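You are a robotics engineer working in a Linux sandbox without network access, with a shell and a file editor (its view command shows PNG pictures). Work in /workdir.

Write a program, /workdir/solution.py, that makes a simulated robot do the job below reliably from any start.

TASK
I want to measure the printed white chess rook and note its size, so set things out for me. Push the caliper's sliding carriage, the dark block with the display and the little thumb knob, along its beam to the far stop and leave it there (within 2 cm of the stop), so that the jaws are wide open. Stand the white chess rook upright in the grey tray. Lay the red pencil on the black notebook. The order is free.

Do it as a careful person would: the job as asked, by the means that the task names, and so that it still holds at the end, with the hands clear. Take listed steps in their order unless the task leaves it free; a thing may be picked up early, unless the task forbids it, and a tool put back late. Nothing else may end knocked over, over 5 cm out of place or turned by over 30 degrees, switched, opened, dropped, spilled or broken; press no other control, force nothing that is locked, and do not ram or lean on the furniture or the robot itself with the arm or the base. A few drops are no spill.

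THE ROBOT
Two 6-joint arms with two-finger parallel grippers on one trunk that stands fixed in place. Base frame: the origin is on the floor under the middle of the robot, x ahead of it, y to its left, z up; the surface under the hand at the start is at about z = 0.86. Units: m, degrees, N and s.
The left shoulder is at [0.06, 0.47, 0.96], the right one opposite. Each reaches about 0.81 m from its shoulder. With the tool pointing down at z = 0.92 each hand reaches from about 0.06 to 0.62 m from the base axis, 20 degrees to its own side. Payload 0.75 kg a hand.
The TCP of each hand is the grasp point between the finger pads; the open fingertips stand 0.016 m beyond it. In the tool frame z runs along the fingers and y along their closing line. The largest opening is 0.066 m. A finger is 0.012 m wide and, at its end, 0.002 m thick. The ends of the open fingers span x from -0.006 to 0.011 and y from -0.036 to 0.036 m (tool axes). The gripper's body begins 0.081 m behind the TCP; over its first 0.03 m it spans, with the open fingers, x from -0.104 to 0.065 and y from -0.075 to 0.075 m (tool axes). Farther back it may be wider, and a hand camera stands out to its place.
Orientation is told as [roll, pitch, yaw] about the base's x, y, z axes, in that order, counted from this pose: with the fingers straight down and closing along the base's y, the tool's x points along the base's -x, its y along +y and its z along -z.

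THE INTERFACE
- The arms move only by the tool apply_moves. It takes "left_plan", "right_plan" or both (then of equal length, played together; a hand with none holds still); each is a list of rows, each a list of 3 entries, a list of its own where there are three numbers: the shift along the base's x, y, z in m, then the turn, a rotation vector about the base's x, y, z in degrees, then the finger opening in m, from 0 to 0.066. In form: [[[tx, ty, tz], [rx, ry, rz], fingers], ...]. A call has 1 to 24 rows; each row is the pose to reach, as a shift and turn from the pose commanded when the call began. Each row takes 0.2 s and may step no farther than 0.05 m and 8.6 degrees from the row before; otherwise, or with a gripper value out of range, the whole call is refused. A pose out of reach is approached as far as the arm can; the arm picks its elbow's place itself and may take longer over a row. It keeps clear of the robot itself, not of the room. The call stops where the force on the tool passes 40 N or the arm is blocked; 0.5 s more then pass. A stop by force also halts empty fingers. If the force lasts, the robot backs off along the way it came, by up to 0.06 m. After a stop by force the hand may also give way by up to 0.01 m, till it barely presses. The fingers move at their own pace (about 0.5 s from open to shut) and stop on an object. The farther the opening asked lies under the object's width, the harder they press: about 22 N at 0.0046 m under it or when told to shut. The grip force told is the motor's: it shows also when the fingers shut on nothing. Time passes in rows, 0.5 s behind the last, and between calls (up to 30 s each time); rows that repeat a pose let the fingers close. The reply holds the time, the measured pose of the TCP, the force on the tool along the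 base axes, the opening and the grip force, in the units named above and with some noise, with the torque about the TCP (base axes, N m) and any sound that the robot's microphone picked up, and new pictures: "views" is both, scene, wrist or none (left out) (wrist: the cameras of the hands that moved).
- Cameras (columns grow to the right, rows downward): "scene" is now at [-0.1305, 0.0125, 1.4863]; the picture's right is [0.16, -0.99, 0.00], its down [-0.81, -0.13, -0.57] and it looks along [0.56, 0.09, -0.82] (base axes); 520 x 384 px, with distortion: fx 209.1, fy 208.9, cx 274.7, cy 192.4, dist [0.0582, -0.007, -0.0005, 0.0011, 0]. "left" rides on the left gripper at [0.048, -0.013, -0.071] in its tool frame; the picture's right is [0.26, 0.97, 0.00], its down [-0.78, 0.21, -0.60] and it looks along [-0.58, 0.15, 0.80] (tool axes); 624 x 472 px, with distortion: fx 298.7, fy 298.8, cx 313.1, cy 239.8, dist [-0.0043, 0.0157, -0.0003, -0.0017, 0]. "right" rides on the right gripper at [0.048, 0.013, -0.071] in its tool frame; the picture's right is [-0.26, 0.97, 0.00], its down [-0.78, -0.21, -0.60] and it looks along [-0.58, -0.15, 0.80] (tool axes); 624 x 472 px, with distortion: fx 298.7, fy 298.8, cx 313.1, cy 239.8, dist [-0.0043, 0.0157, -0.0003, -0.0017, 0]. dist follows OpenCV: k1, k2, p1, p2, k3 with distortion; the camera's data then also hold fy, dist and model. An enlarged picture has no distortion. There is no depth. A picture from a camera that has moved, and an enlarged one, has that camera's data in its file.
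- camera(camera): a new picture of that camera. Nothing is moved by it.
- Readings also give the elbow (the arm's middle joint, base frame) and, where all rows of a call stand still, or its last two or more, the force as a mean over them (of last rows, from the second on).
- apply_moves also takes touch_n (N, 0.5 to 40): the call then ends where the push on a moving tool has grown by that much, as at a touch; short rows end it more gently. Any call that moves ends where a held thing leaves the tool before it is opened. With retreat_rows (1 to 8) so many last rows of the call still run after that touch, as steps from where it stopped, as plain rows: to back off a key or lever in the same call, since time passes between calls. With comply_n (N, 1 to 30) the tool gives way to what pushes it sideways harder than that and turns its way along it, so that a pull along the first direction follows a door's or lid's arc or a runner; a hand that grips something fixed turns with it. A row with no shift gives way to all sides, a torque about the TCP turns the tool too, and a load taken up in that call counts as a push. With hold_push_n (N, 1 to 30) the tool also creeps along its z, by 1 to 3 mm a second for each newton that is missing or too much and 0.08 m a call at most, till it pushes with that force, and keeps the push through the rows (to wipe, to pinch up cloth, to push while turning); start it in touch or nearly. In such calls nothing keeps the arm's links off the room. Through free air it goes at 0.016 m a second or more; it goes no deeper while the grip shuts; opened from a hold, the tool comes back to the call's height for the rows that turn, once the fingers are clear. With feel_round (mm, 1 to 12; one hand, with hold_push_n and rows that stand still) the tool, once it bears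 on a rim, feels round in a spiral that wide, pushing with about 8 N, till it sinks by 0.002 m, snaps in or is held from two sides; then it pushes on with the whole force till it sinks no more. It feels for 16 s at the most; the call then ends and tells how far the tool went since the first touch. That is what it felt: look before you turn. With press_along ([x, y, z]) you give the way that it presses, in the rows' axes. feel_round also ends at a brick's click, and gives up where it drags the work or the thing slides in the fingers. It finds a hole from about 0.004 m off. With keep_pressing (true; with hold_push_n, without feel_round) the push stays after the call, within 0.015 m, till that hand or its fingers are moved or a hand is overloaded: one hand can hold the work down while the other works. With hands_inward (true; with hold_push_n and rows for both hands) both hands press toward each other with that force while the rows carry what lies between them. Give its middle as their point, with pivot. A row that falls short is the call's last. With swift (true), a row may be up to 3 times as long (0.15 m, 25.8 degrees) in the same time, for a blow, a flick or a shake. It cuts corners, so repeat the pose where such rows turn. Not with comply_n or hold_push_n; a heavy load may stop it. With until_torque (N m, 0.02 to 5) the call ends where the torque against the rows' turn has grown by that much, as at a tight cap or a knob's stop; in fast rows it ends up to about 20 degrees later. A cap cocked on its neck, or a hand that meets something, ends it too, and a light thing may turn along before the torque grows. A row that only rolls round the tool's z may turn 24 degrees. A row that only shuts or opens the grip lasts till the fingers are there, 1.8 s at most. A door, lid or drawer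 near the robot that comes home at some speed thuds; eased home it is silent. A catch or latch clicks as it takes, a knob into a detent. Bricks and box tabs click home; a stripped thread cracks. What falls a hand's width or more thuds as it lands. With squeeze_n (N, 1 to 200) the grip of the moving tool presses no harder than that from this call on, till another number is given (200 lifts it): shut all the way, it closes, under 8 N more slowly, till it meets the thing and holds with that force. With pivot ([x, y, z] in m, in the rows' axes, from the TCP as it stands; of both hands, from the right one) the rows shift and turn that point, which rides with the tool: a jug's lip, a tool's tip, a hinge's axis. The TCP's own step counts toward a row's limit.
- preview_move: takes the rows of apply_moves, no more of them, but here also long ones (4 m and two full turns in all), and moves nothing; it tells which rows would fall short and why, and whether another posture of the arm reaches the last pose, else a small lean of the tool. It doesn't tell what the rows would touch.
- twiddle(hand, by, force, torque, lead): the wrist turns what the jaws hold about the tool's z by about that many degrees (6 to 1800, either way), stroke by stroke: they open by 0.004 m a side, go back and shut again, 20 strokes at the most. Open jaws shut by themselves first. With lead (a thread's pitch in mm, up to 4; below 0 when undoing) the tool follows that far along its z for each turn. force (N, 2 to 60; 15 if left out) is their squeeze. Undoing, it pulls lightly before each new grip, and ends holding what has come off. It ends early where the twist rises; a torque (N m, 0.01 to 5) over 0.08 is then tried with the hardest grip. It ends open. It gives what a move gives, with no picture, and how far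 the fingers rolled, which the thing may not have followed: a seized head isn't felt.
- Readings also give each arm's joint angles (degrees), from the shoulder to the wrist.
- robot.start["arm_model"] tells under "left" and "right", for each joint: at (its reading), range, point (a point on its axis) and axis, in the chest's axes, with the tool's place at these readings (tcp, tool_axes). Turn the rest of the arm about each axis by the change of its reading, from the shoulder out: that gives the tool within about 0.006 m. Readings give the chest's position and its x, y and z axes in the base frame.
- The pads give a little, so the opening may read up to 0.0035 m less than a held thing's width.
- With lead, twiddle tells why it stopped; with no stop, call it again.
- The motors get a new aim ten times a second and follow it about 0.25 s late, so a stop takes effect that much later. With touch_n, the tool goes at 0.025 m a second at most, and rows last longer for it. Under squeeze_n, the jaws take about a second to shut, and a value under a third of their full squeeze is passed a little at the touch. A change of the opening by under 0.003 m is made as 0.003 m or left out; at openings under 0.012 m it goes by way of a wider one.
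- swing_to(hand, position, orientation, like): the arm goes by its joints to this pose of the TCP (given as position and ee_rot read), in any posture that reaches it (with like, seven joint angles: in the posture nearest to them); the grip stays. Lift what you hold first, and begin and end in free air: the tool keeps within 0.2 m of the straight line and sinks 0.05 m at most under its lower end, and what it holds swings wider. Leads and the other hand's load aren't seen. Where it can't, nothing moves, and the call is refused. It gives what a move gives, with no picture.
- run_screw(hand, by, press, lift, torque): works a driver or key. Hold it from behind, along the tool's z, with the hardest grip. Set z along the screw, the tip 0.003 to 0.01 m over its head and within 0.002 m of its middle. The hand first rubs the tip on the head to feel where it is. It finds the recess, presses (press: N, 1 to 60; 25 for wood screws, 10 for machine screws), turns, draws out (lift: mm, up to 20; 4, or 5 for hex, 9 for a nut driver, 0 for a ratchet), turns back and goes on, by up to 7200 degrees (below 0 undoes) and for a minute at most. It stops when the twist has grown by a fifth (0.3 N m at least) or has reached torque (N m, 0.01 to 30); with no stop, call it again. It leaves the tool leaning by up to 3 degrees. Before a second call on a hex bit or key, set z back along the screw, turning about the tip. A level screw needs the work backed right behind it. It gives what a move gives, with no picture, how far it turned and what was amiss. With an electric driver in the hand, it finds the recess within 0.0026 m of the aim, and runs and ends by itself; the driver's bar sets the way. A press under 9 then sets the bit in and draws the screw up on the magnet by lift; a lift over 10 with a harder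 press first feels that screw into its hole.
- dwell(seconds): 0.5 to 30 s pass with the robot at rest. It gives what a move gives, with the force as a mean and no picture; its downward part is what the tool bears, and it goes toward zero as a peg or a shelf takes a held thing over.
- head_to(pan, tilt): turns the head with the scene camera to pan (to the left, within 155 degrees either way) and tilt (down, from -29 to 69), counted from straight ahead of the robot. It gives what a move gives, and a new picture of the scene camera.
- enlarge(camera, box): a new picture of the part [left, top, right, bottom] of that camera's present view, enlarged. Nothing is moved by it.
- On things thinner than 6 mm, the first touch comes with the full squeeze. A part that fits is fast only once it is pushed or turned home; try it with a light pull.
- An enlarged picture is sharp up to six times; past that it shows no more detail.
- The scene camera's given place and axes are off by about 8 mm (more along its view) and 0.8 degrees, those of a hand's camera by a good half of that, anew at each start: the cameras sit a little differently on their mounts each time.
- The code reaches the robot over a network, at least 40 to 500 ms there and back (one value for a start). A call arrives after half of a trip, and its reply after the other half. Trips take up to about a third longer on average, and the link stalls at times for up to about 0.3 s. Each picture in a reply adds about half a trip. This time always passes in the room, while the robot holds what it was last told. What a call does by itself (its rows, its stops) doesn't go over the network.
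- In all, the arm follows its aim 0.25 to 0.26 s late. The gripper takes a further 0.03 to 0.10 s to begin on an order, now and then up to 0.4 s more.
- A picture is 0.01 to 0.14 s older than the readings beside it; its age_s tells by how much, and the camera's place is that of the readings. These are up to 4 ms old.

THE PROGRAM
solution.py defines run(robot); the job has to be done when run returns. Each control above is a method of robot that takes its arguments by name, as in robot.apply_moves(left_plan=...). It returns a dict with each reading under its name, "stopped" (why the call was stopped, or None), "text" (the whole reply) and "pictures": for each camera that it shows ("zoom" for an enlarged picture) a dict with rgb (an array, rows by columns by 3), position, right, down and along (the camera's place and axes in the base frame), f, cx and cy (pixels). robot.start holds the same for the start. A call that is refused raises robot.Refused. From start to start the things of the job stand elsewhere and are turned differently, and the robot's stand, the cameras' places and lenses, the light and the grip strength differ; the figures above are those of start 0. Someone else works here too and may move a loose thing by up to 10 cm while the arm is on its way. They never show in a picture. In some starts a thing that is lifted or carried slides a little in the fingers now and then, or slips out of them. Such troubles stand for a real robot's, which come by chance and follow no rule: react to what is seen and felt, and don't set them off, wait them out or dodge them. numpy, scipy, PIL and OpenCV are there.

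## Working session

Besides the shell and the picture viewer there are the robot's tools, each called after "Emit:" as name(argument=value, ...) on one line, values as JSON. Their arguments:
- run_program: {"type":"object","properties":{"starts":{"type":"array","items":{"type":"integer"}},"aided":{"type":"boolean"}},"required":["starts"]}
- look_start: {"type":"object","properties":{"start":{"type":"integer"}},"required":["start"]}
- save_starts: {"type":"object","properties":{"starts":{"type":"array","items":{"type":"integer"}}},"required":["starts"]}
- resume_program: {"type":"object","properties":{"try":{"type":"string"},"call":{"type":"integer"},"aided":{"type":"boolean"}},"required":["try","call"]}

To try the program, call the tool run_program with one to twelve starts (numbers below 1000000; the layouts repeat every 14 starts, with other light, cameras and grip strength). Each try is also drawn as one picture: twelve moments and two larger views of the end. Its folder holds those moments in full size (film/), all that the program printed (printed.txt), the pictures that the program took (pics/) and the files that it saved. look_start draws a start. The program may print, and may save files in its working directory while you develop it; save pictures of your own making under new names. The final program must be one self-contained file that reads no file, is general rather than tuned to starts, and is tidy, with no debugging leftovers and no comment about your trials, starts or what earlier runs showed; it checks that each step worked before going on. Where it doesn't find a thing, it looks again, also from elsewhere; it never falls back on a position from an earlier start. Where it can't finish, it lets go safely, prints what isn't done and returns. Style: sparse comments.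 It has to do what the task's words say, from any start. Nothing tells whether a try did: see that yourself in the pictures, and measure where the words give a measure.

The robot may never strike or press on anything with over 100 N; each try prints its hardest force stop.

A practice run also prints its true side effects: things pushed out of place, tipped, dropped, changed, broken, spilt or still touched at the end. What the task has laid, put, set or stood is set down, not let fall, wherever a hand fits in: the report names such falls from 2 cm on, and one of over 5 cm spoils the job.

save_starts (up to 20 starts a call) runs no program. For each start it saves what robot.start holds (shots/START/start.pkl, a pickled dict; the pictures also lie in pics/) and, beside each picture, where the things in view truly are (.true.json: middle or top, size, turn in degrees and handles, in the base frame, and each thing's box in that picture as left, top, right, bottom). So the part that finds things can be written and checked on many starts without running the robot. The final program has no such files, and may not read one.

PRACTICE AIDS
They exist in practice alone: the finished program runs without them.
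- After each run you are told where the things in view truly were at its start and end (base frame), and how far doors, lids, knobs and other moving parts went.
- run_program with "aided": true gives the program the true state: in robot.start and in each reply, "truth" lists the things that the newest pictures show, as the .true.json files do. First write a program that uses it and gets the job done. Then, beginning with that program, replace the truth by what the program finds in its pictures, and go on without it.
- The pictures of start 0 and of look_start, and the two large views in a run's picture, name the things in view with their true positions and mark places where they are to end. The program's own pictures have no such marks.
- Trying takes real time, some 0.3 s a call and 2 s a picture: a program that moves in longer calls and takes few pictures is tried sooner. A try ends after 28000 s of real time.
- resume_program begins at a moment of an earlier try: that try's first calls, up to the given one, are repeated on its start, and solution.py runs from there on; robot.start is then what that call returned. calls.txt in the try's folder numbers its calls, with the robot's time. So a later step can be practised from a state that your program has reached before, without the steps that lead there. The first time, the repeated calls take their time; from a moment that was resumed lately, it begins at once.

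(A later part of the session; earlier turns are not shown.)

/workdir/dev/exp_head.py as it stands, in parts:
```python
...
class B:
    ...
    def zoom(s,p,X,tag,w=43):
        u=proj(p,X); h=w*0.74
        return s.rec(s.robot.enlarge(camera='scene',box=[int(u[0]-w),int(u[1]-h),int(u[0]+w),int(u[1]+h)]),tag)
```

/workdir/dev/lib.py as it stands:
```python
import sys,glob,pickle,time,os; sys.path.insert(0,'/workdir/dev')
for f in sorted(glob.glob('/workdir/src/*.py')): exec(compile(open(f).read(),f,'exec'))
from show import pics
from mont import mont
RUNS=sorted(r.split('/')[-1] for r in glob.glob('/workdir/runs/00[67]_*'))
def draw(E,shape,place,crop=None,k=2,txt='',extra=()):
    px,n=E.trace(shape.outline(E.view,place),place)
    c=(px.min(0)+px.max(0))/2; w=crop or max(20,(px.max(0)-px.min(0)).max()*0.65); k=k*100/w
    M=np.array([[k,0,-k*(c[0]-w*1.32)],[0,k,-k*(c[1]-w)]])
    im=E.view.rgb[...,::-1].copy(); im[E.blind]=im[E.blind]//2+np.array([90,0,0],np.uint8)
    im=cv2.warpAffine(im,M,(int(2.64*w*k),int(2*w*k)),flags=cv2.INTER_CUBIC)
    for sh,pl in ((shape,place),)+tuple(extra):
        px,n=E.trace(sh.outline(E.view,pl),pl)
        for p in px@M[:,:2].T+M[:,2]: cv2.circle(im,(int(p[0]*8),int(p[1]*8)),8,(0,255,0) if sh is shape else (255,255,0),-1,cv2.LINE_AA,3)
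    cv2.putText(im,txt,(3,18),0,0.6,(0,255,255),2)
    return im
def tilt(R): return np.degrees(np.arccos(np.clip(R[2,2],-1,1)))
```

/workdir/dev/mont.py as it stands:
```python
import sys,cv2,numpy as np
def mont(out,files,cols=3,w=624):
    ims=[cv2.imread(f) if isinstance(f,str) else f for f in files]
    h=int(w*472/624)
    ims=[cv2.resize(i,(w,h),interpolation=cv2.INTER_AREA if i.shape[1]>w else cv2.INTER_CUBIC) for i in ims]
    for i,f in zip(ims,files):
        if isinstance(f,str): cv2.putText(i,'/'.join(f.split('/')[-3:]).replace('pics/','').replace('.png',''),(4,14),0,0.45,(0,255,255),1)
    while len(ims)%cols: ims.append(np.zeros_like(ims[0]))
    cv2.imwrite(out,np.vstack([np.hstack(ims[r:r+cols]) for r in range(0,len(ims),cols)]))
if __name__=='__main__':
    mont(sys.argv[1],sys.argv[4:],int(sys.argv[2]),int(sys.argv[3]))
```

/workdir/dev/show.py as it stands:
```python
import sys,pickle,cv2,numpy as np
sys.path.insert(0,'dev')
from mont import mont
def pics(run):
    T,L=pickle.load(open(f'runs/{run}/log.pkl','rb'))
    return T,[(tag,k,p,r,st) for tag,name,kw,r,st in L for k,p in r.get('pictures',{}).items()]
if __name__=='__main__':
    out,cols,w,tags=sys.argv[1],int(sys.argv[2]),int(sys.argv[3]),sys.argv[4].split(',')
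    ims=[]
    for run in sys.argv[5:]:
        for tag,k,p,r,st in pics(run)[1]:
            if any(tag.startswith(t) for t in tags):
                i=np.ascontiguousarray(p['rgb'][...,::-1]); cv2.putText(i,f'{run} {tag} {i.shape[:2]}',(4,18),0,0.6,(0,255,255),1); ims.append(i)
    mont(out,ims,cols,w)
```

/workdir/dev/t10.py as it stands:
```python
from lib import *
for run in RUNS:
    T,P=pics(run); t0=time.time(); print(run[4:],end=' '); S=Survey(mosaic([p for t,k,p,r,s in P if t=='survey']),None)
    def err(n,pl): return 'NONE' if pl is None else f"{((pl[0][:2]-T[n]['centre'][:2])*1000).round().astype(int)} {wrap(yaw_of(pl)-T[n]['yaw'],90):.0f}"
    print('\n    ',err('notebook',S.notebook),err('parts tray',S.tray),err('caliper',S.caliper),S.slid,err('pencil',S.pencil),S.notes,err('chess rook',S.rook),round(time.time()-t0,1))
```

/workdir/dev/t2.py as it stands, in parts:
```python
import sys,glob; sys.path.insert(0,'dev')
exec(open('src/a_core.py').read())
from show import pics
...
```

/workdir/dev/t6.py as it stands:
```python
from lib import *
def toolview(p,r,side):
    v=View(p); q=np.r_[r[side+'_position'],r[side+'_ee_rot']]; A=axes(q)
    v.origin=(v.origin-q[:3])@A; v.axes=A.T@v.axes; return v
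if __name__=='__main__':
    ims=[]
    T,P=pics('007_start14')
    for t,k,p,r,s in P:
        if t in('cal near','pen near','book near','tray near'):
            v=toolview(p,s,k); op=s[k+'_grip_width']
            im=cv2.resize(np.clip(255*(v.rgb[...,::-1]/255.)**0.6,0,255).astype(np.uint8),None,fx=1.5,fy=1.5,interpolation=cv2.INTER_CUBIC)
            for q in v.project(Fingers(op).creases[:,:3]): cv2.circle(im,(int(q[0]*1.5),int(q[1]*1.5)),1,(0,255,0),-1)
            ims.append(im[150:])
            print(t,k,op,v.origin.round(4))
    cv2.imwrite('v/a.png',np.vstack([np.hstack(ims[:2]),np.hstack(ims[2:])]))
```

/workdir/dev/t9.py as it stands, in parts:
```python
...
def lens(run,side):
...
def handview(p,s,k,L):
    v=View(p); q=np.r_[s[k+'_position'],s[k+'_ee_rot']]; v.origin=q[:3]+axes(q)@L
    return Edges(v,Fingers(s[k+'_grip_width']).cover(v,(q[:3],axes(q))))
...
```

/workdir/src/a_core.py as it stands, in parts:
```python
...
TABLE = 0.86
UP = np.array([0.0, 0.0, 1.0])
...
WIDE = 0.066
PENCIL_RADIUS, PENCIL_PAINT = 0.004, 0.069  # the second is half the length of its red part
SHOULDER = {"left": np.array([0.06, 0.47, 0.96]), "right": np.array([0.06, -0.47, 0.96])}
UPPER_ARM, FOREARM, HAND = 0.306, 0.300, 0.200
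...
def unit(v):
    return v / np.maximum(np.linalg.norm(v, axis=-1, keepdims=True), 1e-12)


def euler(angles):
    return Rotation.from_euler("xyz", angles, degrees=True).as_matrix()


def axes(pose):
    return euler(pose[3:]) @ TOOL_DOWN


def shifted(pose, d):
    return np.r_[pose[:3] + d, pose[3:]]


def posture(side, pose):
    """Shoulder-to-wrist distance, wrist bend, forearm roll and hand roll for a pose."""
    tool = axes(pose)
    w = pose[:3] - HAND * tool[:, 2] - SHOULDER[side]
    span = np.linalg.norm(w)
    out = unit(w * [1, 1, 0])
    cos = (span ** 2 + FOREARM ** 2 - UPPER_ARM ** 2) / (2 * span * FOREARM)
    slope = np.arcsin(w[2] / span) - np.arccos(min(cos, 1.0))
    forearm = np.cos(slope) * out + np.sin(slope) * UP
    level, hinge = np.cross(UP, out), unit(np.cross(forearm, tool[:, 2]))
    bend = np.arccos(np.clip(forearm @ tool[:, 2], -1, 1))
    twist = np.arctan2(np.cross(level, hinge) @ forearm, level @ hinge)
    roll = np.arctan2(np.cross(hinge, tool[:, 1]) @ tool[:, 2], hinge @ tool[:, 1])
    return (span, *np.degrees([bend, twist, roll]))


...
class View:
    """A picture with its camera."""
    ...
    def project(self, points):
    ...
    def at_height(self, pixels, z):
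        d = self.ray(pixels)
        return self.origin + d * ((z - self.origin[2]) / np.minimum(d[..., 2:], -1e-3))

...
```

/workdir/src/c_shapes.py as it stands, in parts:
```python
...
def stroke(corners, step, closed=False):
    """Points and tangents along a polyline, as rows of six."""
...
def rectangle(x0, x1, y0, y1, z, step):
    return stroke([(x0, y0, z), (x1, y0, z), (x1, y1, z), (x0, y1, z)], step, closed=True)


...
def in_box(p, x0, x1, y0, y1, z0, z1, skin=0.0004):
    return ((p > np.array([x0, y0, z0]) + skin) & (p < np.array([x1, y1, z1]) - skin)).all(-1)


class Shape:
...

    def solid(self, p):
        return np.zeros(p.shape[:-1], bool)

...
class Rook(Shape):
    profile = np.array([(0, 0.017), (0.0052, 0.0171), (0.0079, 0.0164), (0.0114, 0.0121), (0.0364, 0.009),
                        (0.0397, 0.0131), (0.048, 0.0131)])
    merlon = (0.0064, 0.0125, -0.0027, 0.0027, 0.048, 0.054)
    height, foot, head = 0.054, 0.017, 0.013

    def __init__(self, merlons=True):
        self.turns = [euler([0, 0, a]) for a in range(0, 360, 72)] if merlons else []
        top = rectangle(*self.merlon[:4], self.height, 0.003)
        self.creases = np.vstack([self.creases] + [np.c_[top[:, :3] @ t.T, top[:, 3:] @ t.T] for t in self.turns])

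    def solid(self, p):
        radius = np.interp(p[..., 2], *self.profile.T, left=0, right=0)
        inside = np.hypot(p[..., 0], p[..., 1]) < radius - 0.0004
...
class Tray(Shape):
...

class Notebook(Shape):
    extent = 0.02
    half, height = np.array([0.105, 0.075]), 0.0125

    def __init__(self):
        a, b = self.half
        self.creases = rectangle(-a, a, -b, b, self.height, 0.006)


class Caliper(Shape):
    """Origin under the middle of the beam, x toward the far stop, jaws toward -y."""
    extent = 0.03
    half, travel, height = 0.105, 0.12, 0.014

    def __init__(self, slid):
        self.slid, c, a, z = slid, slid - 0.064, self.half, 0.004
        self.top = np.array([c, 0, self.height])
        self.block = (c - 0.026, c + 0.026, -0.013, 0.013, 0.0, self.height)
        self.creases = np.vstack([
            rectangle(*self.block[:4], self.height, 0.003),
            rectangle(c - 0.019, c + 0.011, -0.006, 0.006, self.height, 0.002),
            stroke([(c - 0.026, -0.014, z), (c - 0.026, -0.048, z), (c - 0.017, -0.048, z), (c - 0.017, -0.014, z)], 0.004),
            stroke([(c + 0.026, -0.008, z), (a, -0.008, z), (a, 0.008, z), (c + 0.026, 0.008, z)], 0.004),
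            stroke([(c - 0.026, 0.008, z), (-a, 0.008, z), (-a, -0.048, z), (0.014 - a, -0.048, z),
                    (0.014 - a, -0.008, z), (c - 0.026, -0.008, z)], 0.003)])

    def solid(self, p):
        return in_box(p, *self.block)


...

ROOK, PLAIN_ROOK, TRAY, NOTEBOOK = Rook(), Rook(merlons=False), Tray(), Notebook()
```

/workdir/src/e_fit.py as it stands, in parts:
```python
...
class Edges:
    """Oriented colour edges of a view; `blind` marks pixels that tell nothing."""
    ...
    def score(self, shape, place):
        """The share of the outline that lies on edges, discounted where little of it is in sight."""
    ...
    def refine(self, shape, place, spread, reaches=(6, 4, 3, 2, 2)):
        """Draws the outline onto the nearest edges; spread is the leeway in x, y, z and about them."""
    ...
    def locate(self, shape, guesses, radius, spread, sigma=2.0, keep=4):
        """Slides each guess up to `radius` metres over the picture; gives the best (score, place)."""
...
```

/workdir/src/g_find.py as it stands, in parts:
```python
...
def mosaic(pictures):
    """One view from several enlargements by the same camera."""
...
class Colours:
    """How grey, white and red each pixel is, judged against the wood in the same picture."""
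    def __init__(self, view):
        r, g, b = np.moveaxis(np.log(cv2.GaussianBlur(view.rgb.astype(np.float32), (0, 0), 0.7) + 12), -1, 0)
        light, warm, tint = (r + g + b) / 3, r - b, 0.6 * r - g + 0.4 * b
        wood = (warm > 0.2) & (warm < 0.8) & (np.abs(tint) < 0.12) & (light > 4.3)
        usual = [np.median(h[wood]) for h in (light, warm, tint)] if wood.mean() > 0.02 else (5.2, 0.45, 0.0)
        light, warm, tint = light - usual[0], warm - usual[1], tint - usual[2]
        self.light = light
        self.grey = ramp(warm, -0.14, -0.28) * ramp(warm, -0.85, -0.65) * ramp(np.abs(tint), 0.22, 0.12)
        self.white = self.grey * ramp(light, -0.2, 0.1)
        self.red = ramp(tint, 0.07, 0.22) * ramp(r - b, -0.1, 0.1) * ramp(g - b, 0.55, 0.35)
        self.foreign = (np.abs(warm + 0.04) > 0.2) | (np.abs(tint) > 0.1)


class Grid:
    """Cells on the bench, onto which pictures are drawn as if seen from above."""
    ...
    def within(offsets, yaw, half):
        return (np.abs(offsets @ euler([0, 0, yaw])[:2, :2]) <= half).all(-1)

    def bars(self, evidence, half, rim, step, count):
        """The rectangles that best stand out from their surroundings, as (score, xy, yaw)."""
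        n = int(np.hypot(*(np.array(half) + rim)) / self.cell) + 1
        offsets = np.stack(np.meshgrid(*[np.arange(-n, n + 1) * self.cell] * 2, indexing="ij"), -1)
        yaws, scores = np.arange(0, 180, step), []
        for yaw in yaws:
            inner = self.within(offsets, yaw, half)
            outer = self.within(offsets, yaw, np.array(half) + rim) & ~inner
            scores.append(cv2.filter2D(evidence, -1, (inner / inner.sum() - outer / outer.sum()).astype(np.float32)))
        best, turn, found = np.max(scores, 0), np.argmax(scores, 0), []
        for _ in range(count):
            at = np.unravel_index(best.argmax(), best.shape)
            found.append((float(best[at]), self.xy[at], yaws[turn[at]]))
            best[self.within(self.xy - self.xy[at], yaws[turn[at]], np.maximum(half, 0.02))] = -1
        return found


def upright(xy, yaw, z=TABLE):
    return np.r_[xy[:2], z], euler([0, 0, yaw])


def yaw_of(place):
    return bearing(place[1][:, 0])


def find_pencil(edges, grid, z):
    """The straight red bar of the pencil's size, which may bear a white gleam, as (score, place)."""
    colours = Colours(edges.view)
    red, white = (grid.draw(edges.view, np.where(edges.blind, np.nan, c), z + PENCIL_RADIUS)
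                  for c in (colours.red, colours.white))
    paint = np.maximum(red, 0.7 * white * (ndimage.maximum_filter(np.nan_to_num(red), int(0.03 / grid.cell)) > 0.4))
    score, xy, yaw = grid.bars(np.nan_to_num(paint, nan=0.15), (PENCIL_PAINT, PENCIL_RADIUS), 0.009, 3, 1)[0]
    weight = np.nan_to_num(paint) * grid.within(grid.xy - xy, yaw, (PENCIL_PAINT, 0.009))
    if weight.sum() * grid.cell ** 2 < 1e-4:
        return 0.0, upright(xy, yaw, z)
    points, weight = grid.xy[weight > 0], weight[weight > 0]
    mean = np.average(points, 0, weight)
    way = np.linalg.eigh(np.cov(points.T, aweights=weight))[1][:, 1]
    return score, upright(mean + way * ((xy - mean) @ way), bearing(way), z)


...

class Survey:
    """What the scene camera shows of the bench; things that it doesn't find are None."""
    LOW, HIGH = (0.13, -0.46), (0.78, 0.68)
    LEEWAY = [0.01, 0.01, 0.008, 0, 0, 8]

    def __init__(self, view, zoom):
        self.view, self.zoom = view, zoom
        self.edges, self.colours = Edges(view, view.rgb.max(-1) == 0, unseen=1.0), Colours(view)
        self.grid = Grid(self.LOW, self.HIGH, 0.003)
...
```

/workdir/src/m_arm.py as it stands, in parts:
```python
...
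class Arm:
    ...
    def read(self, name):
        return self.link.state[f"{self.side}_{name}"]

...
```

```bash
cd /workdir; cat > dev/t11.py <<'E'
from lib import *
from t9 import lens,handview
class C2(Shape):
    extent=0.03
    def __init__(s,x):
        c0,c1,w,h,d0,d1,dw,z,j0,j1,jl,b,hw,a0,a1=x
        s.block=(c0,c1,-w,w,0,h)
        s.creases=np.vstack([rectangle(c0,c1,-w,w,h,0.003),rectangle(d0,d1,-dw,dw,h,0.002),
            stroke([(j0,-w-.001,z),(j0,-jl,z),(j1,-jl,z),(j1,-w-.001,z)],0.004),
            stroke([(c1,-b,z),(a1,-b,z),(a1,b,z),(c1,b,z)],0.004),
            stroke([(c0,b,z),(a0,b,z),(a0,-jl,z),(a0+hw,-jl,z),(a0+hw,-b,z)],0.003)])
    def solid(s,p): return in_box(p,*s.block)
x=np.array([-90,-38,13,14,-83,-53,6,4,-90,-81,48,8,14,-105,105])/1000
D=[]; sp=np.array([.01,.01,.01,3,3,8])
for run in RUNS:
    T,P=pics(run); L=lens(run,'right'); c=np.array(T['caliper']['centre'])-[.02,0,0]
    for t,k,p,r,s in P:
        if t in('cal near','cal far'):
            E=handview(p,s,k,L); d=unit(c-E.view.origin)
            sc,pl=E.locate(C2(x),[(c*[1,1,0]+TABLE*UP+d*q,euler([0,0,90+a])) for a in(-6,-3,0,3,6) for q in(-.012,0,.012)],0.05,sp)
            D.append([E,pl,run,t,c,sc])
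print([round(d[5],2) for d in D])
def total(S): return np.mean([E.score(S,pl) for E,pl,*_ in D])
for it in range(7):
    st=0.0008 if it<4 else 0.0003
    for i in range(len(x)-2):
        best=(total(C2(x)),0)
        for d in(-3*st,-st,st,3*st):
            y=x.copy(); y[i]+=d
            best=max(best,(total(C2(y)),d))
        x[i]+=best[1]
    S=C2(x)
    for d in D: d[1]=d[0].refine(S,d[1],sp,(3,2,2))
    print(round(total(S),3),(x*1000).round(1))
mont('v/a.png',[draw(E,S,pl,txt=f'{run} {t} {E.score(S,pl):.2f}') for E,pl,run,t,c,sc in D[4:10]],3,600)
for E,pl,run,t,c,sc in D: print(run[4:],t[-4:],round(E.score(S,pl),2),((pl[0]+pl[1]@[-.064,0,0]-c+[0,.064,0.002])*1000).round(),round(tilt(pl[1]),1),round(yaw_of(pl),1),end=' | ')
E
python3 dev/t11.py
```

```text
[0.79, 0.76, 0.78, 0.78, 0.78, 0.8, 0.78, 0.75, 0.78, 0.78, 0.79, 0.79, 0.75, 0.8, 0.74, 0.78, 0.78, 0.8, 0.75, 0.76, 0.76, 0.77, 0.78, 0.8, 0.75, 0.76, 0.78, 0.78]
0.812 [ -89.2  -40.4   12.2   14.8  -82.2  -53.     6.     4.   -90.8  -81.
   48.     8.    14.  -105.   105. ]
0.817 [ -89.2  -40.4   12.2   14.8  -82.2  -53.     6.     4.   -90.8  -81.
   47.2    8.    14.  -105.   105. ]
0.819 [ -89.2  -40.4   12.2   14.8  -82.2  -53.     6.     4.   -90.8  -81.
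   46.4    8.    14.  -105.   105. ]
0.818 [ -89.2  -40.4   12.2   14.8  -82.2  -53.     6.     4.   -90.8  -81.
   46.4    8.    14.  -105.   105. ]
0.824 [ -88.9  -40.4   11.9   14.5  -82.2  -53.     5.7    3.7  -90.8  -81.3
   46.1    7.7   14.  -105.   105. ]
0.843 [ -88.9  -40.4   11.6   14.2  -81.9  -53.     5.7    3.4  -91.1  -81.3
   45.8    7.4   14.  -105.   105. ]
0.847 [ -88.9  -40.4   11.3   14.2  -81.6  -53.3    6.     2.5  -90.8  -81.3
   45.5    7.1   14.  -105.   105. ]
start2  far 0.85 [-0. -8. 11.] 5.9 86.2 | start2 near 0.85 [ 0. -5.  7.] 4.7 86.4 | start8  far 0.84 [-4.  2. 12.] 3.2 90.2 | start8 near 0.84 [-2.  0.  9.] 2.6 89.8 | start14  far 0.84 [-5.  4. 13.] 2.7 87.8 | start14 near 0.83 [-3.  2.  9.] 2.6 87.2 | start15  far 0.85 [ 5. -5. 11.] 7.1 88.8 | start15 near 0.85 [ 3. -2.  7.] 6.2 89.2 | start17  far 0.86 [-2. -4. 11.] 4.7 90.9 | start17 near 0.86 [-1. -3.  7.] 3.7 90.8 | start18  far 0.86 [ 1. -0. 10.] 4.3 88.2 | start18 near 0.83 [-0. -0.  7.] 4.0 88.3 | start19  far 0.82 [-2. 13. 14.] 4.8 89.2 | start19 near 0.85 [-3. 10. 10.] 5.7 88.9 | start20  far 0.82 [-1.  1. 10.] 3.4 89.7 | start20 near 0.85 [-1.  0.  6.] 4.1 89.6 | start21  far 0.85 [ 4. -9. 11.] 6.3 91.7 | start21 near 0.86 [ 2. -7.  7.] 5.3 92.0 | start23  far 0.86 [  2. -15.  10.] 7.2 89.7 | start23 near 0.85 [  2. -11.   6.] 5.7 90.0 | start24  far 0.83 [ 4.  0. 10.] 6.5 90.2 | start24 near 0.85 [1. 1. 7.] 5.9 90.5 | start25  far 0.84 [ 8. -5.  9.] 8.6 90.5 | start25 near 0.87 [ 4. -2.  5.] 7.8 91.3 | start26  far 0.82 [-4. -2. 11.] 4.0 93.4 | start26 near 0.85 [-2. -3.  7.] 3.1 93.1 | start27  far 0.86 [-3. -5. 12.] 4.0 86.9 | start27 near 0.86 [-1. -5.  8.] 3.3 86.6 | 
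```

View /workdir/v/a.png

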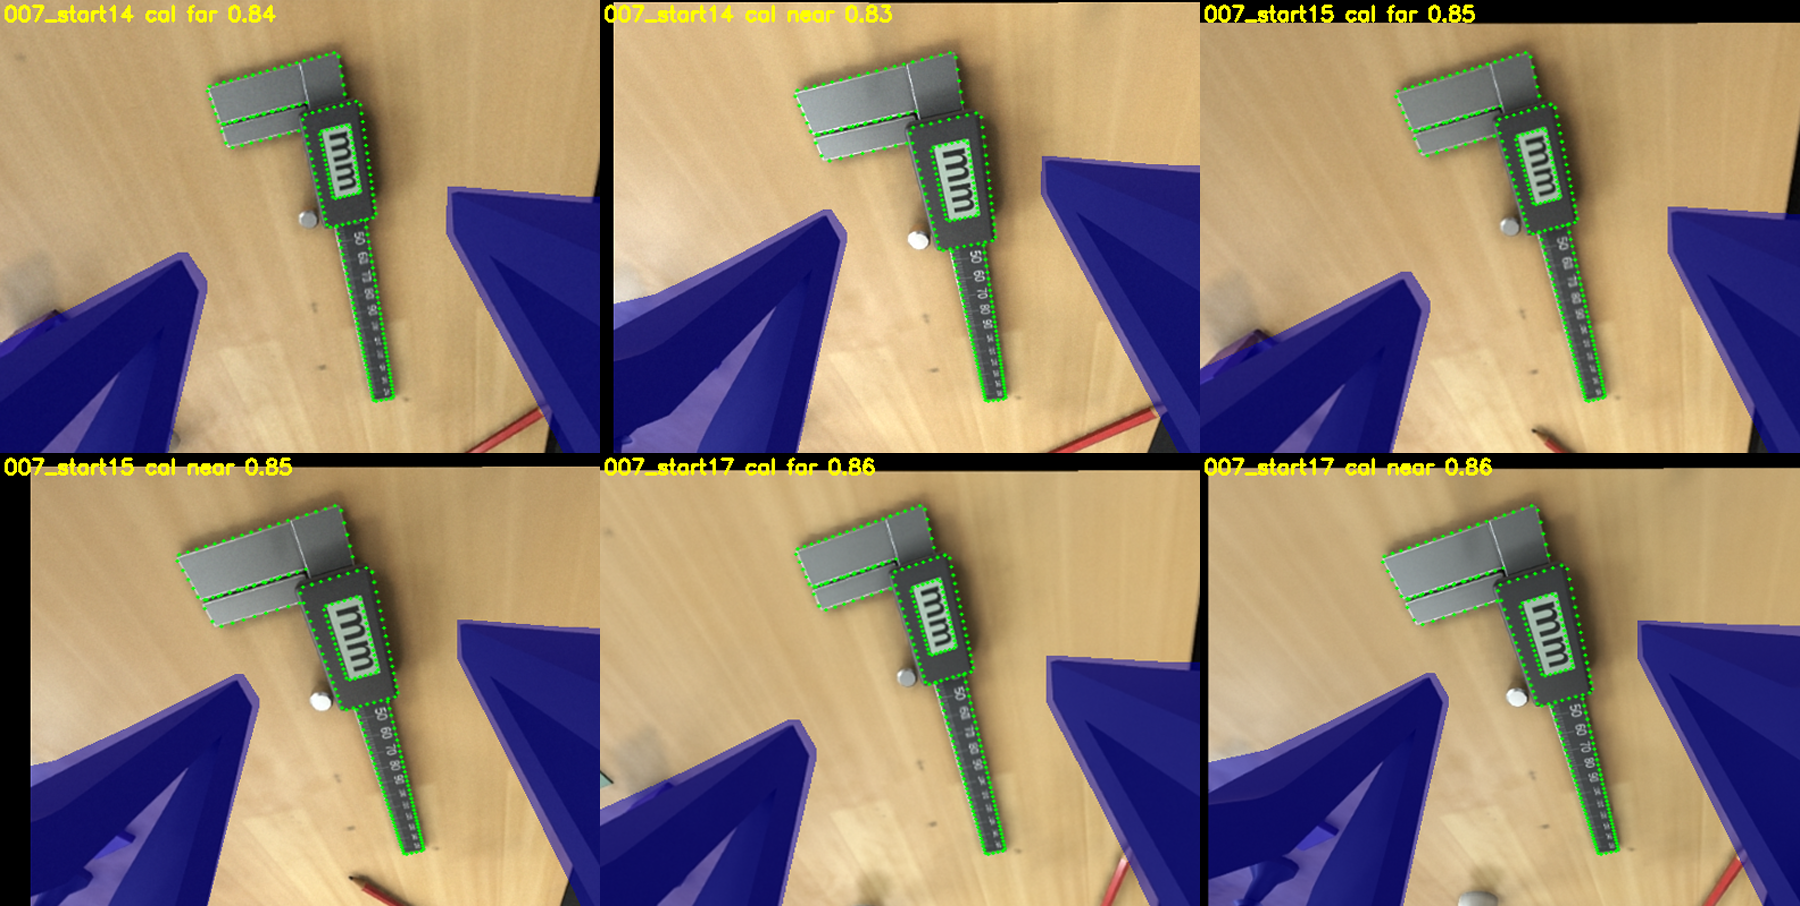

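```bash
cd /workdir; sed -i 's/for i in range(len(x)-2):/for i in (0,1,2,3,4,5,6,8,9,12,14):/; s/range(7)/range(6)/' dev/t11.py; python3 dev/t11.py | tail -4
cat > dev/t12.py <<'E'
from lib import *
rows=[]
for run in ['007_start15','007_start20','007_start26','007_start27']:
    T,P=pics(run); v=mosaic([p for t,k,p,r,s in P if t=='survey']); C=Colours(v); g=Grid((0.13,-.46),(.78,.68),0.0025)
    rows.append(np.hstack([np.dstack([g.draw(v,v.rgb[...,k],TABLE,0) for k in (2,1,0)]),255*np.dstack([g.draw(v,m,TABLE,0) for m in (C.grey,C.white,C.red)]),255*np.dstack([g.draw(v,C.foreign,TABLE,0)]*3)])[::-1,::-1].astype(np.uint8))
cv2.imwrite('v/a.png',np.vstack(rows))
E
python3 dev/t12.py
```

```text
   48.     8.    14.  -105.   103.1]
0.824 [ -88.9  -40.4   11.6   14.8  -81.9  -53.3    5.7    4.   -90.8  -81.
   48.     8.    14.  -105.   102.8]
start2  far 0.83 [-1. -8.  8.] 4.2 85.9 | start2 near 0.85 [-1. -5.  5.] 3.2 86.0 | start8  far 0.81 [-5.  2. 10.] 1.1 90.0 | start8 near 0.83 [-3.  1.  7.] 0.1 89.4 | start14  far 0.82 [-6.  5. 11.] 1.0 87.4 | start14 near 0.82 [-5.  2.  8.] 1.1 86.9 | start15  far 0.83 [ 4. -4.  9.] 4.2 88.5 | start15 near 0.82 [ 1. -2.  5.] 3.7 88.8 | start17  far 0.83 [-3. -4.  8.] 2.8 90.6 | start17 near 0.84 [-2. -3.  5.] 1.7 90.5 | start18  far 0.83 [0. 0. 8.] 1.8 88.0 | start18 near 0.81 [-1.  0.  6.] 1.5 87.9 | start19  far 0.77 [-2. 14.  7.] 2.9 89.1 | start19 near 0.83 [-4. 10.  8.] 3.4 88.6 | start20  far 0.78 [-2.  2.  7.] 1.5 89.5 | start20 near 0.81 [-2.  0.  5.] 0.9 89.3 | start21  far 0.83 [ 3. -9.  8.] 4.1 91.4 | start21 near 0.84 [ 1. -7.  5.] 3.2 91.6 | start23  far 0.84 [  1. -15.   7.] 5.7 89.4 | start23 near 0.85 [  1. -11.   5.] 4.7 89.6 | start24  far 0.81 [3. 0. 8.] 2.9 90.0 | start24 near 0.82 [0. 1. 5.] 2.8 90.2 | start25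  far 0.83 [ 7. -5.  6.] 5.6 90.2 | start25 near 0.85 [ 3. -2.  3.] 5.1 90.9 | start26  far 0.79 [-4. -1.  8.] 1.6 93.2 | start26 near 0.82 [-3. -2.  6.] 0.8 92.9 | start27  far 0.83 [-3. -5.  9.] 2.3 86.7 | start27 near 0.86 [-2. -5.  6.] 1.3 86.3 | 
```

View /workdir/v/a.png

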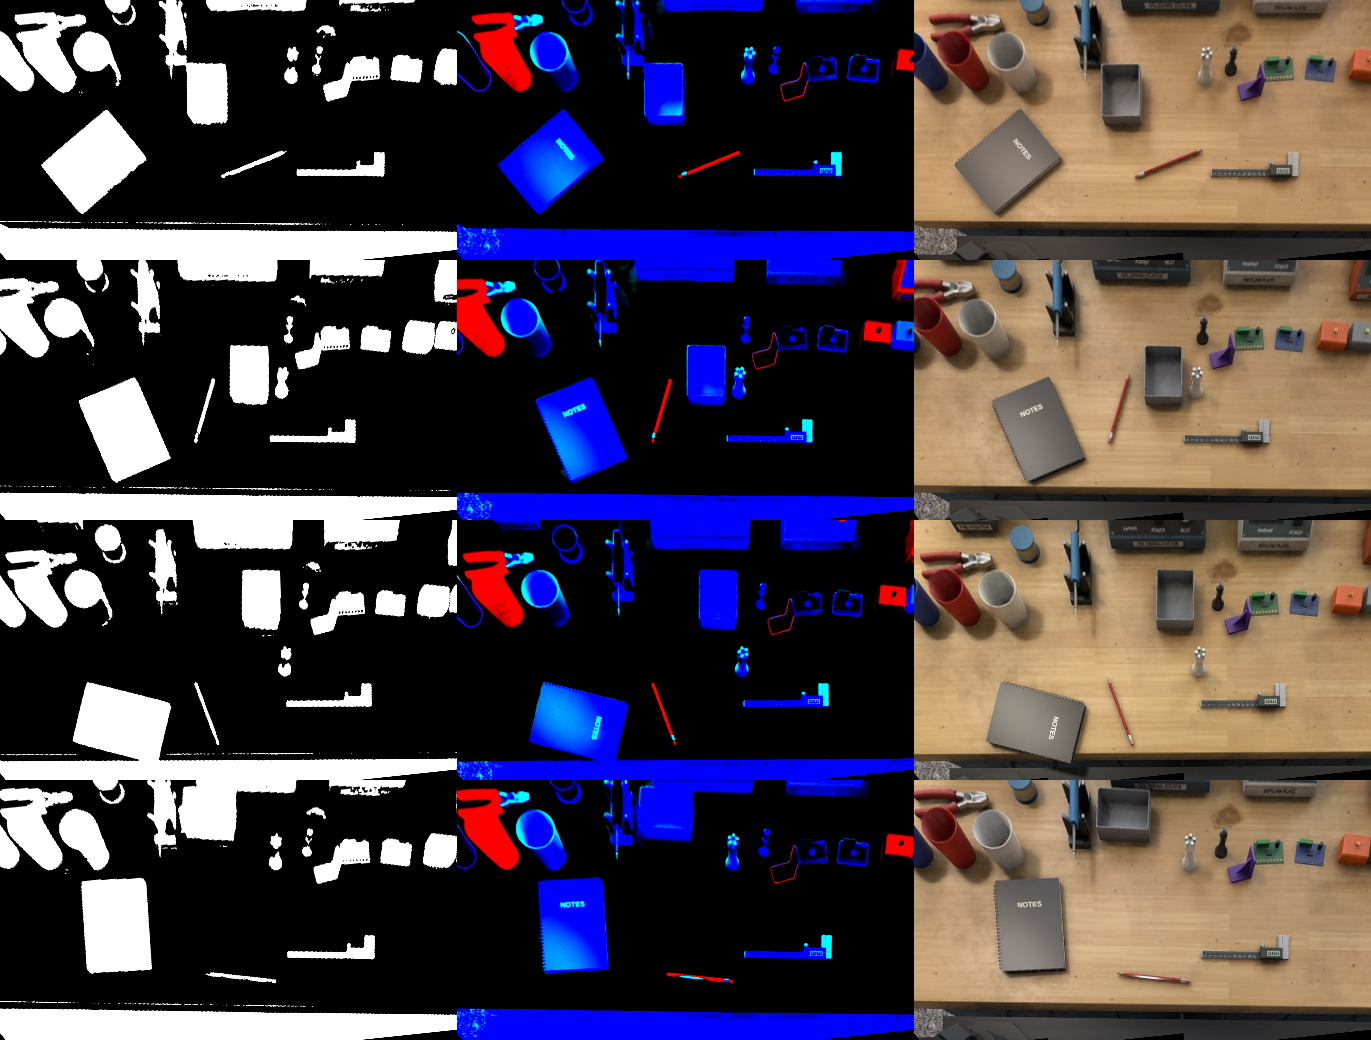

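```bash
cd /workdir
cat dev/exp_head.py | head -40; cut -c1-230 runs/005_start0/printed.txt | tail -32
```

```text
import numpy as np, pickle, cv2
from scipy.spatial.transform import Rotation as Rot
R0=np.diag([-1.,1,-1])
LOG=[]
def pose(r,h):
    return np.array(r[h+'_position']), Rot.from_euler('xyz',r[h+'_ee_rot'],degrees=True).as_matrix()@R0
def proj(p,X):
    d=np.array(X)-p['position']
    z=d@p['along']
    return np.array([p['cx']+p['f']*(d@p['right'])/z,p['cy']+p['f']*(d@p['down'])/z])
def ori(yaw=0,tilt=0,az=0):
    a=np.radians(az)
    return Rot.from_rotvec(np.array([np.sin(a),-np.cos(a),0])*tilt,degrees=True).as_matrix()@Rot.from_euler('z',yaw,degrees=True).as_matrix()@R0
class B:
    def __init__(s,robot):
        s.robot=robot; s.r=robot.start; LOG.append(('start',robot.start)); s.g={'left':0.066,'right':0.066}
    def rec(s,r,tag,h=None):
        LOG.append((tag,r))
        if 'left_position' in r: s.r=r
        if h: print(tag,r['clock'],r[h+'_position'],r[h+'_ee_rot'],'F',r.get(h+'_mean force',r[h+'_ft_force']),'g',r[h+'_grip_width'],r[h+'_grip_force'],r['stopped'] or '')
        return r
    def rel(s,h,d,rv=(0,0,0),g=None,step=0.03,hold=2,tag='rel',quiet=False,**kw):
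        d=np.array(d,float); rv=np.array(rv,float)
        if g is not None: s.g[h]=g
        n=int(max(1,np.ceil(np.linalg.norm(d)/step),np.ceil(np.linalg.norm(rv)/7)))
        if n>22:
            s.rel(h,d/2,rv/2,g,step,0,tag,True); return s.rel(h,d/2,rv/2,g,step,hold,tag,quiet,**kw)
        rows=[[list(d*(i+1)/n),list(rv*(i+1)/n),s.g[h]] for i in range(n)]
        rows+= [rows[-1]]*hold
        return s.rec(s.robot.apply_moves(**{h+'_plan':rows},**kw),tag,None if quiet else h)
    def go(s,h,p,R=None,tag='go',**kw):
        p0,Rc=pose(s.r,h)
        rv=np.zeros(3) if R is None else Rot.from_matrix(R@Rc.T).as_rotvec(degrees=True)
        return s.rel(h,np.array(p)-p0,rv,tag=tag,**kw)
    def zoom(s,p,X,tag,w=43):
        u=proj(p,X); h=w*0.74
        return s.rec(s.robot.enlarge(camera='scene',box=[int(u[0]-w),int(u[1]-h),int(u[0]+w),int(u[1]+h)]),tag)
go 10.3 [0.3155, -0.159, 0.912] [-0.9, -1.0, 90.0] F [-0.84, -2.25, 2.95] g 0.0068 0.0 
press3 13.0 [0.3156, -0.1585, 0.9018] [-1.0, -1.2, 90.0] F [-0.1, -0.46, 5.49] g 0.0068 0.0 
     [([0.323, -0.159, 0.868], 0.0), ([0.34, -0.095, 0.862], 90.0)]
slide3 15.5 [0.3144, -0.1338, 0.8903] [-1.1, -1.3, 90.1] F [-7.7, -10.3, 10.9] g 0.0074 0.4 
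     [([0.323, -0.145, 0.868], 0.0139), ([0.34, -0.095, 0.862], 90.0)]
press6 18.2 [0.3143, -0.1327, 0.8903] [-1.2, -1.5, 90.1] F [-6.5, -8.06, 10.67] g 0.0074 0.9 
     [([0.323, -0.143, 0.868], 0.0152), ([0.34, -0.095, 0.862], 90.0)]
slide6 20.7 [0.3145, -0.1065, 0.8904] [-1.3, -2.0, 90.2] F [-9.4, -11.7, 10.3] g 0.0076 1.2 
     [([0.323, -0.117, 0.868], 0.0415), ([0.34, -0.095, 0.862], 90.0)]
press10 23.4 [0.3144, -0.1056, 0.8904] [-1.4, -2.1, 90.2] F [-8.19, -9.24, 14.43] g 0.0076 1.4 
     [([0.323, -0.116, 0.868], 0.0424), ([0.34, -0.095, 0.862], 90.0)]
slide10 25.9 [0.3146, -0.0797, 0.8906] [-1.6, -2.6, 90.2] F [-10.3, -13.0, 13.9] g 0.0076 1.3 
     [([0.323, -0.09, 0.868], 0.0685), ([0.34, -0.095, 0.862], 90.0)]
press15 28.6 [0.3145, -0.0783, 0.8905] [-1.8, -2.8, 90.2] F [-6.98, -7.85, 19.36] g 0.0076 1.9 
     [([0.323, -0.088, 0.868], 0.0701), ([0.34, -0.095, 0.862], 90.0)]
slide15 31.0 [0.3146, -0.0516, 0.8909] [-2.1, -3.4, 90.3] F [-12.4, -14.2, 20.1] g 0.0076 1.5 
     [([0.323, -0.062, 0.868], 0.0969), ([0.34, -0.095, 0.862], 90.0)]
with: 15
right_wrist_torque: [-0.06, -0.01, 0.03]
right_grip_width: 0.0076
right_grip_force: 1.5
right_joint angles: [58.7, 28.4, 0.0, 82.2, 0.0, 65.4, -31.7]
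right_elbow: [0.161, -0.3031, 1.1961]
right joints allow a turn about the tool's z of: [200.0, -140.0]
chest position: [-0.0002, 0.0001, 0.96]
chest axes: [[1.0, 0.0, 0.0003], [0.0, 1.0, 0.0], [-0.0003, 0.0, 1.0]]
head pan, tilt: [9.3, 55.5]
up 32.9 [0.3138, -0.0578, 0.9254] [0.5, 1.2, 90.1] F [0.23, 1.78, -8.09] g 0.0068 0.1 
```

```bash
cd /workdir; python3 - <<'E'
s=open('src/c_shapes.py').read()
a=s.index('        self.slid, c, a, z'); b=s.index('    def solid(self, p):\n        return in_box(p, *self.block)')
s=s[:a]+'''        self.slid, c, z = slid, slid - 0.065, 0.004
        self.top = np.array([c, 0, self.height])
        self.block = (c - 0.0245, c + 0.0245, -0.012, 0.012, 0.0, self.height)
        jaw = [(c - 0.026, -0.013, z), (c - 0.026, -0.048, z), (c - 0.016, -0.048, z), (c - 0.016, -0.013, z)]
        beam = [(c + 0.025, -0.008, z), (0.104, -0.008, z), (0.104, 0.008, z), (c + 0.025, 0.008, z)]
        head = [(c - 0.025, 0.008, z), (-0.105, 0.008, z), (-0.105, -0.048, z), (-0.091, -0.048, z),
                (-0.091, -0.008, z), (c - 0.025, -0.008, z)]
        self.creases = np.vstack([rectangle(*self.block[:4], self.height, 0.003),
                                  rectangle(c - 0.017, c + 0.012, -0.0058, 0.0058, self.height, 0.002),
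                                  stroke(jaw, 0.004), stroke(beam, 0.004), stroke(head, 0.0035)])

'''+s[b:]
s=s.replace("half, travel, height = 0.105, 0.12, 0.014","half, travel, height = np.array([0.105, 0.012]), 0.12, 0.0145")
s=s.replace("    height, foot, head = 0.054, 0.017, 0.013\n","    half, height, head = np.array([0.017, 0.017]), 0.054, np.array([0, 0, 0.044])\n")
s=s.replace("class Notebook(Shape):",'''class Pencil(Shape):
    half, height, paint = np.array([0.086, 0.004]), 0.008, np.array([0.069, 0.004])


class Notebook(Shape):''')
s=s.replace("ROOK, PLAIN_ROOK, TRAY, NOTEBOOK = Rook(), Rook(merlons=False), Tray(), Notebook()","ROOK, PLAIN_ROOK, TRAY, PENCIL, NOTEBOOK = Rook(), Rook(merlons=False), Tray(), Pencil(), Notebook()")
open('src/c_shapes.py','w').write(s)

s=open('src/a_core.py').read()
s=s.replace("PENCIL_RADIUS, PENCIL_PAINT = 0.004, 0.069  # the second is half the length of its red part\n","")
s=s.replace("def posture(side",'''def backed(pose, distance):
    return shifted(pose, -distance * axes(pose)[:, 2])


def posture(side''')
open('src/a_core.py','w').write(s)

s=open('src/g_find.py').read()
s=s.replace("z + PENCIL_RADIUS)","z + PENCIL.height / 2)").replace("(PENCIL_PAINT, PENCIL_RADIUS), 0.009, 3, 1)","PENCIL.paint, 0.0, 0.009, 3, 1)").replace("(PENCIL_PAINT, 0.009))","PENCIL.paint + [0, 0.005])")
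s=s.replace("def bars(self, evidence, half, rim, step, count):","def bars(self, evidence, half, gap, rim, step, count):")
s=s.replace("np.hypot(*(np.array(half) + rim))","np.hypot(*(half + gap + rim))")
s=s.replace("outer = self.within(offsets, yaw, np.array(half) + rim) & ~inner","outer = self.within(offsets, yaw, half + gap + rim) & ~self.within(offsets, yaw, half + gap)")
s=s.replace("self.foreign = (np.abs(warm + 0.04) > 0.2) | (np.abs(tint) > 0.1)","self.foreign = (np.abs(warm - 0.03) > 0.18) | (np.abs(tint) > 0.1)").replace("        self.light = light\n","")
a=s.index('class Survey')
s=s[:a]+'''def local(place, point):
    return (point - place[0]) @ place[1]


def varied(place, eye, depths, turns):
    """Guesses round a place: nearer and farther from the eye, and turned about the vertical."""
    return [(place[0] + d * unit(place[0] - eye), euler([0, 0, t]) @ place[1]) for d in depths for t in turns]


class Survey:
    """What one view shows of the bench; things that it doesn't find are None."""
    LOW, HIGH = (0.13, -0.46), (0.78, 0.68)
    LEEWAY = [0.01, 0.01, 0.008, 0, 0, 8]

    def __init__(self, edges, zoom):
        self.edges, self.view, self.zoom = edges, edges.view, zoom
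        self.colours = Colours(self.view)
        self.grid = Grid(self.LOW, self.HIGH, 0.003)
        self.notebook = self.find_box(NOTEBOOK, 0.62)
        self.tray = self.find_box(TRAY, 0.7)
        self.caliper, self.slid = self.find_caliper()
        score, pencil = find_pencil(edges, Grid(self.LOW, self.HIGH, 0.002), TABLE)
        self.pencil = self.grounded(pencil) if score > 0.48 else None
        self.rook = self.find_rook()

    def grey_bars(self, half, z, gap, count):
        grey = self.grid.draw(self.view, np.where(self.edges.blind, 0.4, self.colours.grey), TABLE + z, 0.4)
        return self.grid.bars(grey, half, gap, 0.012, 5, count)

    def onto(self, place, z):
        return self.view.at_height(self.view.project(place[0]), z), place[1]

    def grounded(self, place):
        """The place moved along the line of sight onto what it rests on."""
        for below, half, z in ((self.notebook, NOTEBOOK.half, NOTEBOOK.height), (self.tray, TRAY.half, TRAY.floor)):
            raised = self.onto(place, TABLE + z)
            if below and (np.abs(local(below, raised[0])[:2]) < half).all():
                return raised
        return self.onto(place, TABLE)

    def find_box(self, shape, least):
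        fits = []
        for fill, xy, yaw in self.grey_bars(shape.half, 0.6 * shape.height, 0.6 * shape.height + 0.005, 5):
            guesses = [upright(xy, yaw + turn + d) for turn in (0, 90) for d in range(-12, 13, 4)]
            fits.append((fill, *self.edges.locate(shape, guesses, 0.025, self.LEEWAY, 1.5, keep=2)))
        note(type(shape).__name__, [(round(f[0], 2), round(f[1], 2)) for f in fits[:3]])
        _, score, place = max(fits, key=lambda f: f[0] + 2 * f[1])
        return self.onto(place, TABLE) if score > least else None

    def find_caliper(self):
        fits = [(fill, *find_caliper(self.edges, [upright(xy, yaw + turn + d) for turn in (0, 180) for d in (-3, 0, 3)],
                                     np.linspace(0, Caliper.travel, 9), 0.03, self.LEEWAY, 1.5))
                for fill, xy, yaw in self.grey_bars(np.array([0.1, 0.009]), 0.004, 0.004, 3)]
        note("Caliper", [(round(f[0], 2), round(f[1], 2)) for f in fits[:3]])
        fill, score, place, caliper = max(fits, key=lambda f: f[0] + 2 * f[1])
        return (self.onto(place, TABLE), caliper.slid) if score > 0.6 and fill > 0.55 else (None, None)

    def find_rook(self):
        white = ndimage.gaussian_filter(self.grid.draw(self.view, self.colours.white, TABLE + 0.05, 0.0), 2.0)
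        peaks = (white == ndimage.maximum_filter(white, 9)) & (white > 0.1)
        fits = [self.edges.locate(ROOK, [upright(xy, a) for a in range(0, 72, 12)], 0.015, self.LEEWAY, 1.0, keep=1)
                for xy in self.grid.xy[peaks]]
        for first, place in sorted(fits, key=lambda f: -f[0])[:4]:
            close = self.zoom(place[0] + 0.025 * UP)
            score, place = close.locate(ROOK, varied(place, close.view.origin, [0], range(0, 72, 8)), 0.01, self.LEEWAY)
            note("Rook", round(first, 2), round(score, 2))
            if score > 0.58:
                return self.grounded(place)
        return None

    def relief(self, but=None):
        """How tall something may be at each cell, for all that this view tells."""
        foreign = ndimage.binary_fill_holes(ndimage.binary_closing(self.colours.foreign, iterations=2))
        layers = [self.grid.draw(self.view, foreign, TABLE + z, 0.0) > 0.5 for z in np.arange(0.004, 0.1, 0.004)]
        heights = 0.004 * np.cumprod(layers, 0).sum(0)
        for shape, place in ((NOTEBOOK, self.notebook), (Caliper, self.caliper), (TRAY, self.tray), (ROOK, self.rook)):
            if place:
                under = self.grid.within(self.grid.xy - place[0][:2], yaw_of(place), shape.half + 0.006)
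                heights[under] = 0.0 if shape is but else shape.height
        return heights
'''
open('src/g_find.py','w').write(s)
E
cat >> dev/lib.py <<'E'
def note(*a): print(*a,end=' ')
E
cat > dev/t10.py <<'E'
from lib import *
rows=[]
for run in RUNS:
    T,P=pics(run); t0=time.time(); print(run[4:],end=' '); v=mosaic([p for t,k,p,r,s in P if t=='survey'])
    Z=Edges(View([p for t,k,p,r,s in P if t=='zoom chess rook'][0]))
    S=Survey(Edges(v,v.rgb.max(-1)==0,1.0),lambda p:Z)
    def err(n,pl): return 'NONE' if pl is None else f"{((pl[0][:2]-T[n]['centre'][:2])*1000).round().astype(int)}"
    print('\n    ',err('notebook',S.notebook),err('parts tray',S.tray),err('caliper',S.caliper),S.slid and round(S.slid,3),err('pencil',S.pencil),err('chess rook',S.rook),round(time.time()-t0,1))
    g=S.grid; rows.append(np.hstack([np.dstack([g.draw(v,v.rgb[...,k],TABLE,0) for k in (2,1,0)]),cv2.applyColorMap((S.relief()*2550).astype(np.uint8),cv2.COLORMAP_TURBO)])[::-1,::-1].astype(np.uint8))
cv2.imwrite('v/a.png',np.vstack([np.hstack([rows[i],rows[j]]) for i,j in((0,1),(3,7),(9,13))]))
E
python3 dev/t10.py
```

```text
start2 Notebook [(1.0, 0.79), (0.62, 0.32), (0.57, 0.31)] Tray [(0.95, 0.84), (0.84, 0.3), (0.76, 0.44)] Caliper [(0.76, 0.72), (0.75, 0.5), (0.54, 0.33)] Rook 0.49 0.0 Rook 0.46 0.74 
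     [-9  4] [-1  2] [-18  -8] 0.003 [-1  2] [ 3 -1] 8.7
start8 Notebook [(0.98, 0.76), (0.72, 0.48), (0.71, 0.33)] Tray [(0.89, 0.39), (0.88, 0.84), (0.77, 0.39)] Caliper [(0.78, 0.74), (0.61, 0.46), (0.59, 0.26)] Rook 0.57 0.77 
     [-19   5] [-19  16] [-29  19] 0.003 [-17  19] [-12  20] 7.8
start14 Notebook [(0.98, 0.86), (0.89, 0.45), (0.77, 0.55)] Tray [(1.0, 0.84), (0.85, 0.29), (0.77, 0.42)] Caliper [(0.75, 0.72), (0.57, 0.35), (0.56, 0.59)] Rook 0.42 0.74 
     [ 4 -3] [-3  2] [-18   6] 0.003 [-1 -1] [-1  4] 6.5
start15 Notebook [(1.0, 0.84), (0.64, 0.33), (0.63, 0.21)] Tray [(0.95, 0.79), (0.82, 0.34), (0.81, 0.4)] Caliper [(0.77, 0.71), (0.72, 0.53), (0.58, 0.57)] Rook 0.44 0.0 Rook 0.44 0.69 
     [ 26 -10] [ 32 -15] [  4 -27] 0.003 [ 28 -23] [ 37 -23] 6.8
start17 Notebook [(0.99, 0.91), (0.71, 0.55), (0.7, 0.46)] Tray [(0.99, 0.86), (0.92, 0.31), (0.77, 0.39)] Caliper [(0.77, 0.74), (0.59, 0.53), (0.58, 0.36)] Rook 0.44 0.0 Rook 0.42 0.75 
     [ -3 -14] [ -8 -10] [-25  -5] 0.003 [ -6 -13] [-6 -7] 6.4
start18 Notebook [(0.98, 0.87), (0.93, 0.51), (0.73, 0.55)] Tray [(1.0, 0.84), (0.77, 0.42), (0.77, 0.49)] Caliper [(0.92, 0.36), (0.82, 0.72), (0.57, 0.41)] Rook 0.47 0.76 
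     [ 14 -20] [  1 -12] [-19  -5] 0.003 [  7 -16] [  0 -10] 6.4
start19 Notebook [(0.98, 0.86), (0.74, 0.55), (0.71, 0.49)] Tray [(1.0, 0.88), (0.92, 0.34), (0.77, 0.4)] Caliper [(0.83, 0.37), (0.74, 0.73), (0.57, 0.4)] Rook 0.43 0.0 Rook 0.43 0.74 
     [-10 -21] [-10  -7] [-25  -4] 0.003 [ -5 -13] [-6 -6] 6.4
start20 Notebook [(1.0, 0.8), (0.71, 0.45), (0.69, 0.42)] Tray [(0.93, 0.85), (0.78, 0.68), (0.76, 0.4)] Caliper [(0.78, 0.73), (0.53, 0.63), (0.53, 0.35)] Rook 0.43 0.7 
     [15  1] [13 -4] [-12  -5] 0.003 [20 -2] [12 -4] 5.3
start21 Notebook [(0.99, 0.79), (0.81, 0.39), (0.78, 0.55)] Tray [(0.97, 0.85), (0.77, 0.46), (0.77, 0.32)] Caliper [(0.78, 0.73), (0.57, 0.65), (0.56, 0.4)] Rook 0.43 0.76 
     [8 7] [6 8] [-13  10] 0.003 [4 7] [7 8] 6.0
start23 Notebook [(0.99, 0.87), (0.86, 0.46), (0.8, 0.5)] Tray [(0.99, 0.86), (0.82, 0.32), (0.76, 0.34)] Caliper [(0.74, 0.72), (0.56, 0.61), (0.55, 0.34)] Rook 0.46 0.77 
     [-4  5] [-1  3] [-19  -3] 0.003 [1 6] [2 0] 5.4
start24 Notebook [(0.99, 0.84), (0.93, 0.43), (0.76, 0.54)] Tray [(1.0, 0.87), (0.77, 0.4), (0.76, 0.34)] Caliper [(0.78, 0.72), (0.54, 0.35), (0.54, 0.63)] Rook 0.49 0.78 
     [ 8 -4] [ 5 -3] [-14   1] 0.003 [ 6 -4] [ 5 -1] 6.3
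start25 Notebook [(0.89, 0.87), (0.72, 0.6), (0.62, 0.51)] Tray [(0.93, 0.34), (0.82, 0.79), (0.8, 0.57)] Caliper [(0.78, 0.72), (0.59, 0.31), (0.55, 0.49)] Rook 0.47 0.74 
     [-4 -1] [-12  -1] [-26   4] 0.003 [0 3] [-7  1] 5.3
start26 Notebook [(0.87, 0.82), (0.86, 0.47), (0.8, 0.54)] Tray [(0.99, 0.88), (0.76, 0.38), (0.71, 0.32)] Caliper [(0.76, 0.74), (0.56, 0.51), (0.55, 0.62)] Rook 0.41 0.75 
     [-8  9] [-1  7] [-23   4] 0.003 [ 5 10] [-2  5] 5.7
start27 Notebook [(1.0, 0.49), (0.66, 0.32), (0.63, 0.24)] Tray [(0.83, 0.39), (0.8, 0.58), (0.76, 0.45)] Caliper [(0.79, 0.74), (0.71, 0.56), (0.52, 0.43)] Rook 0.41 0.71 
     NONE NONE [-2 -2] 0.003 [21 14] [32  2] 5.9
```

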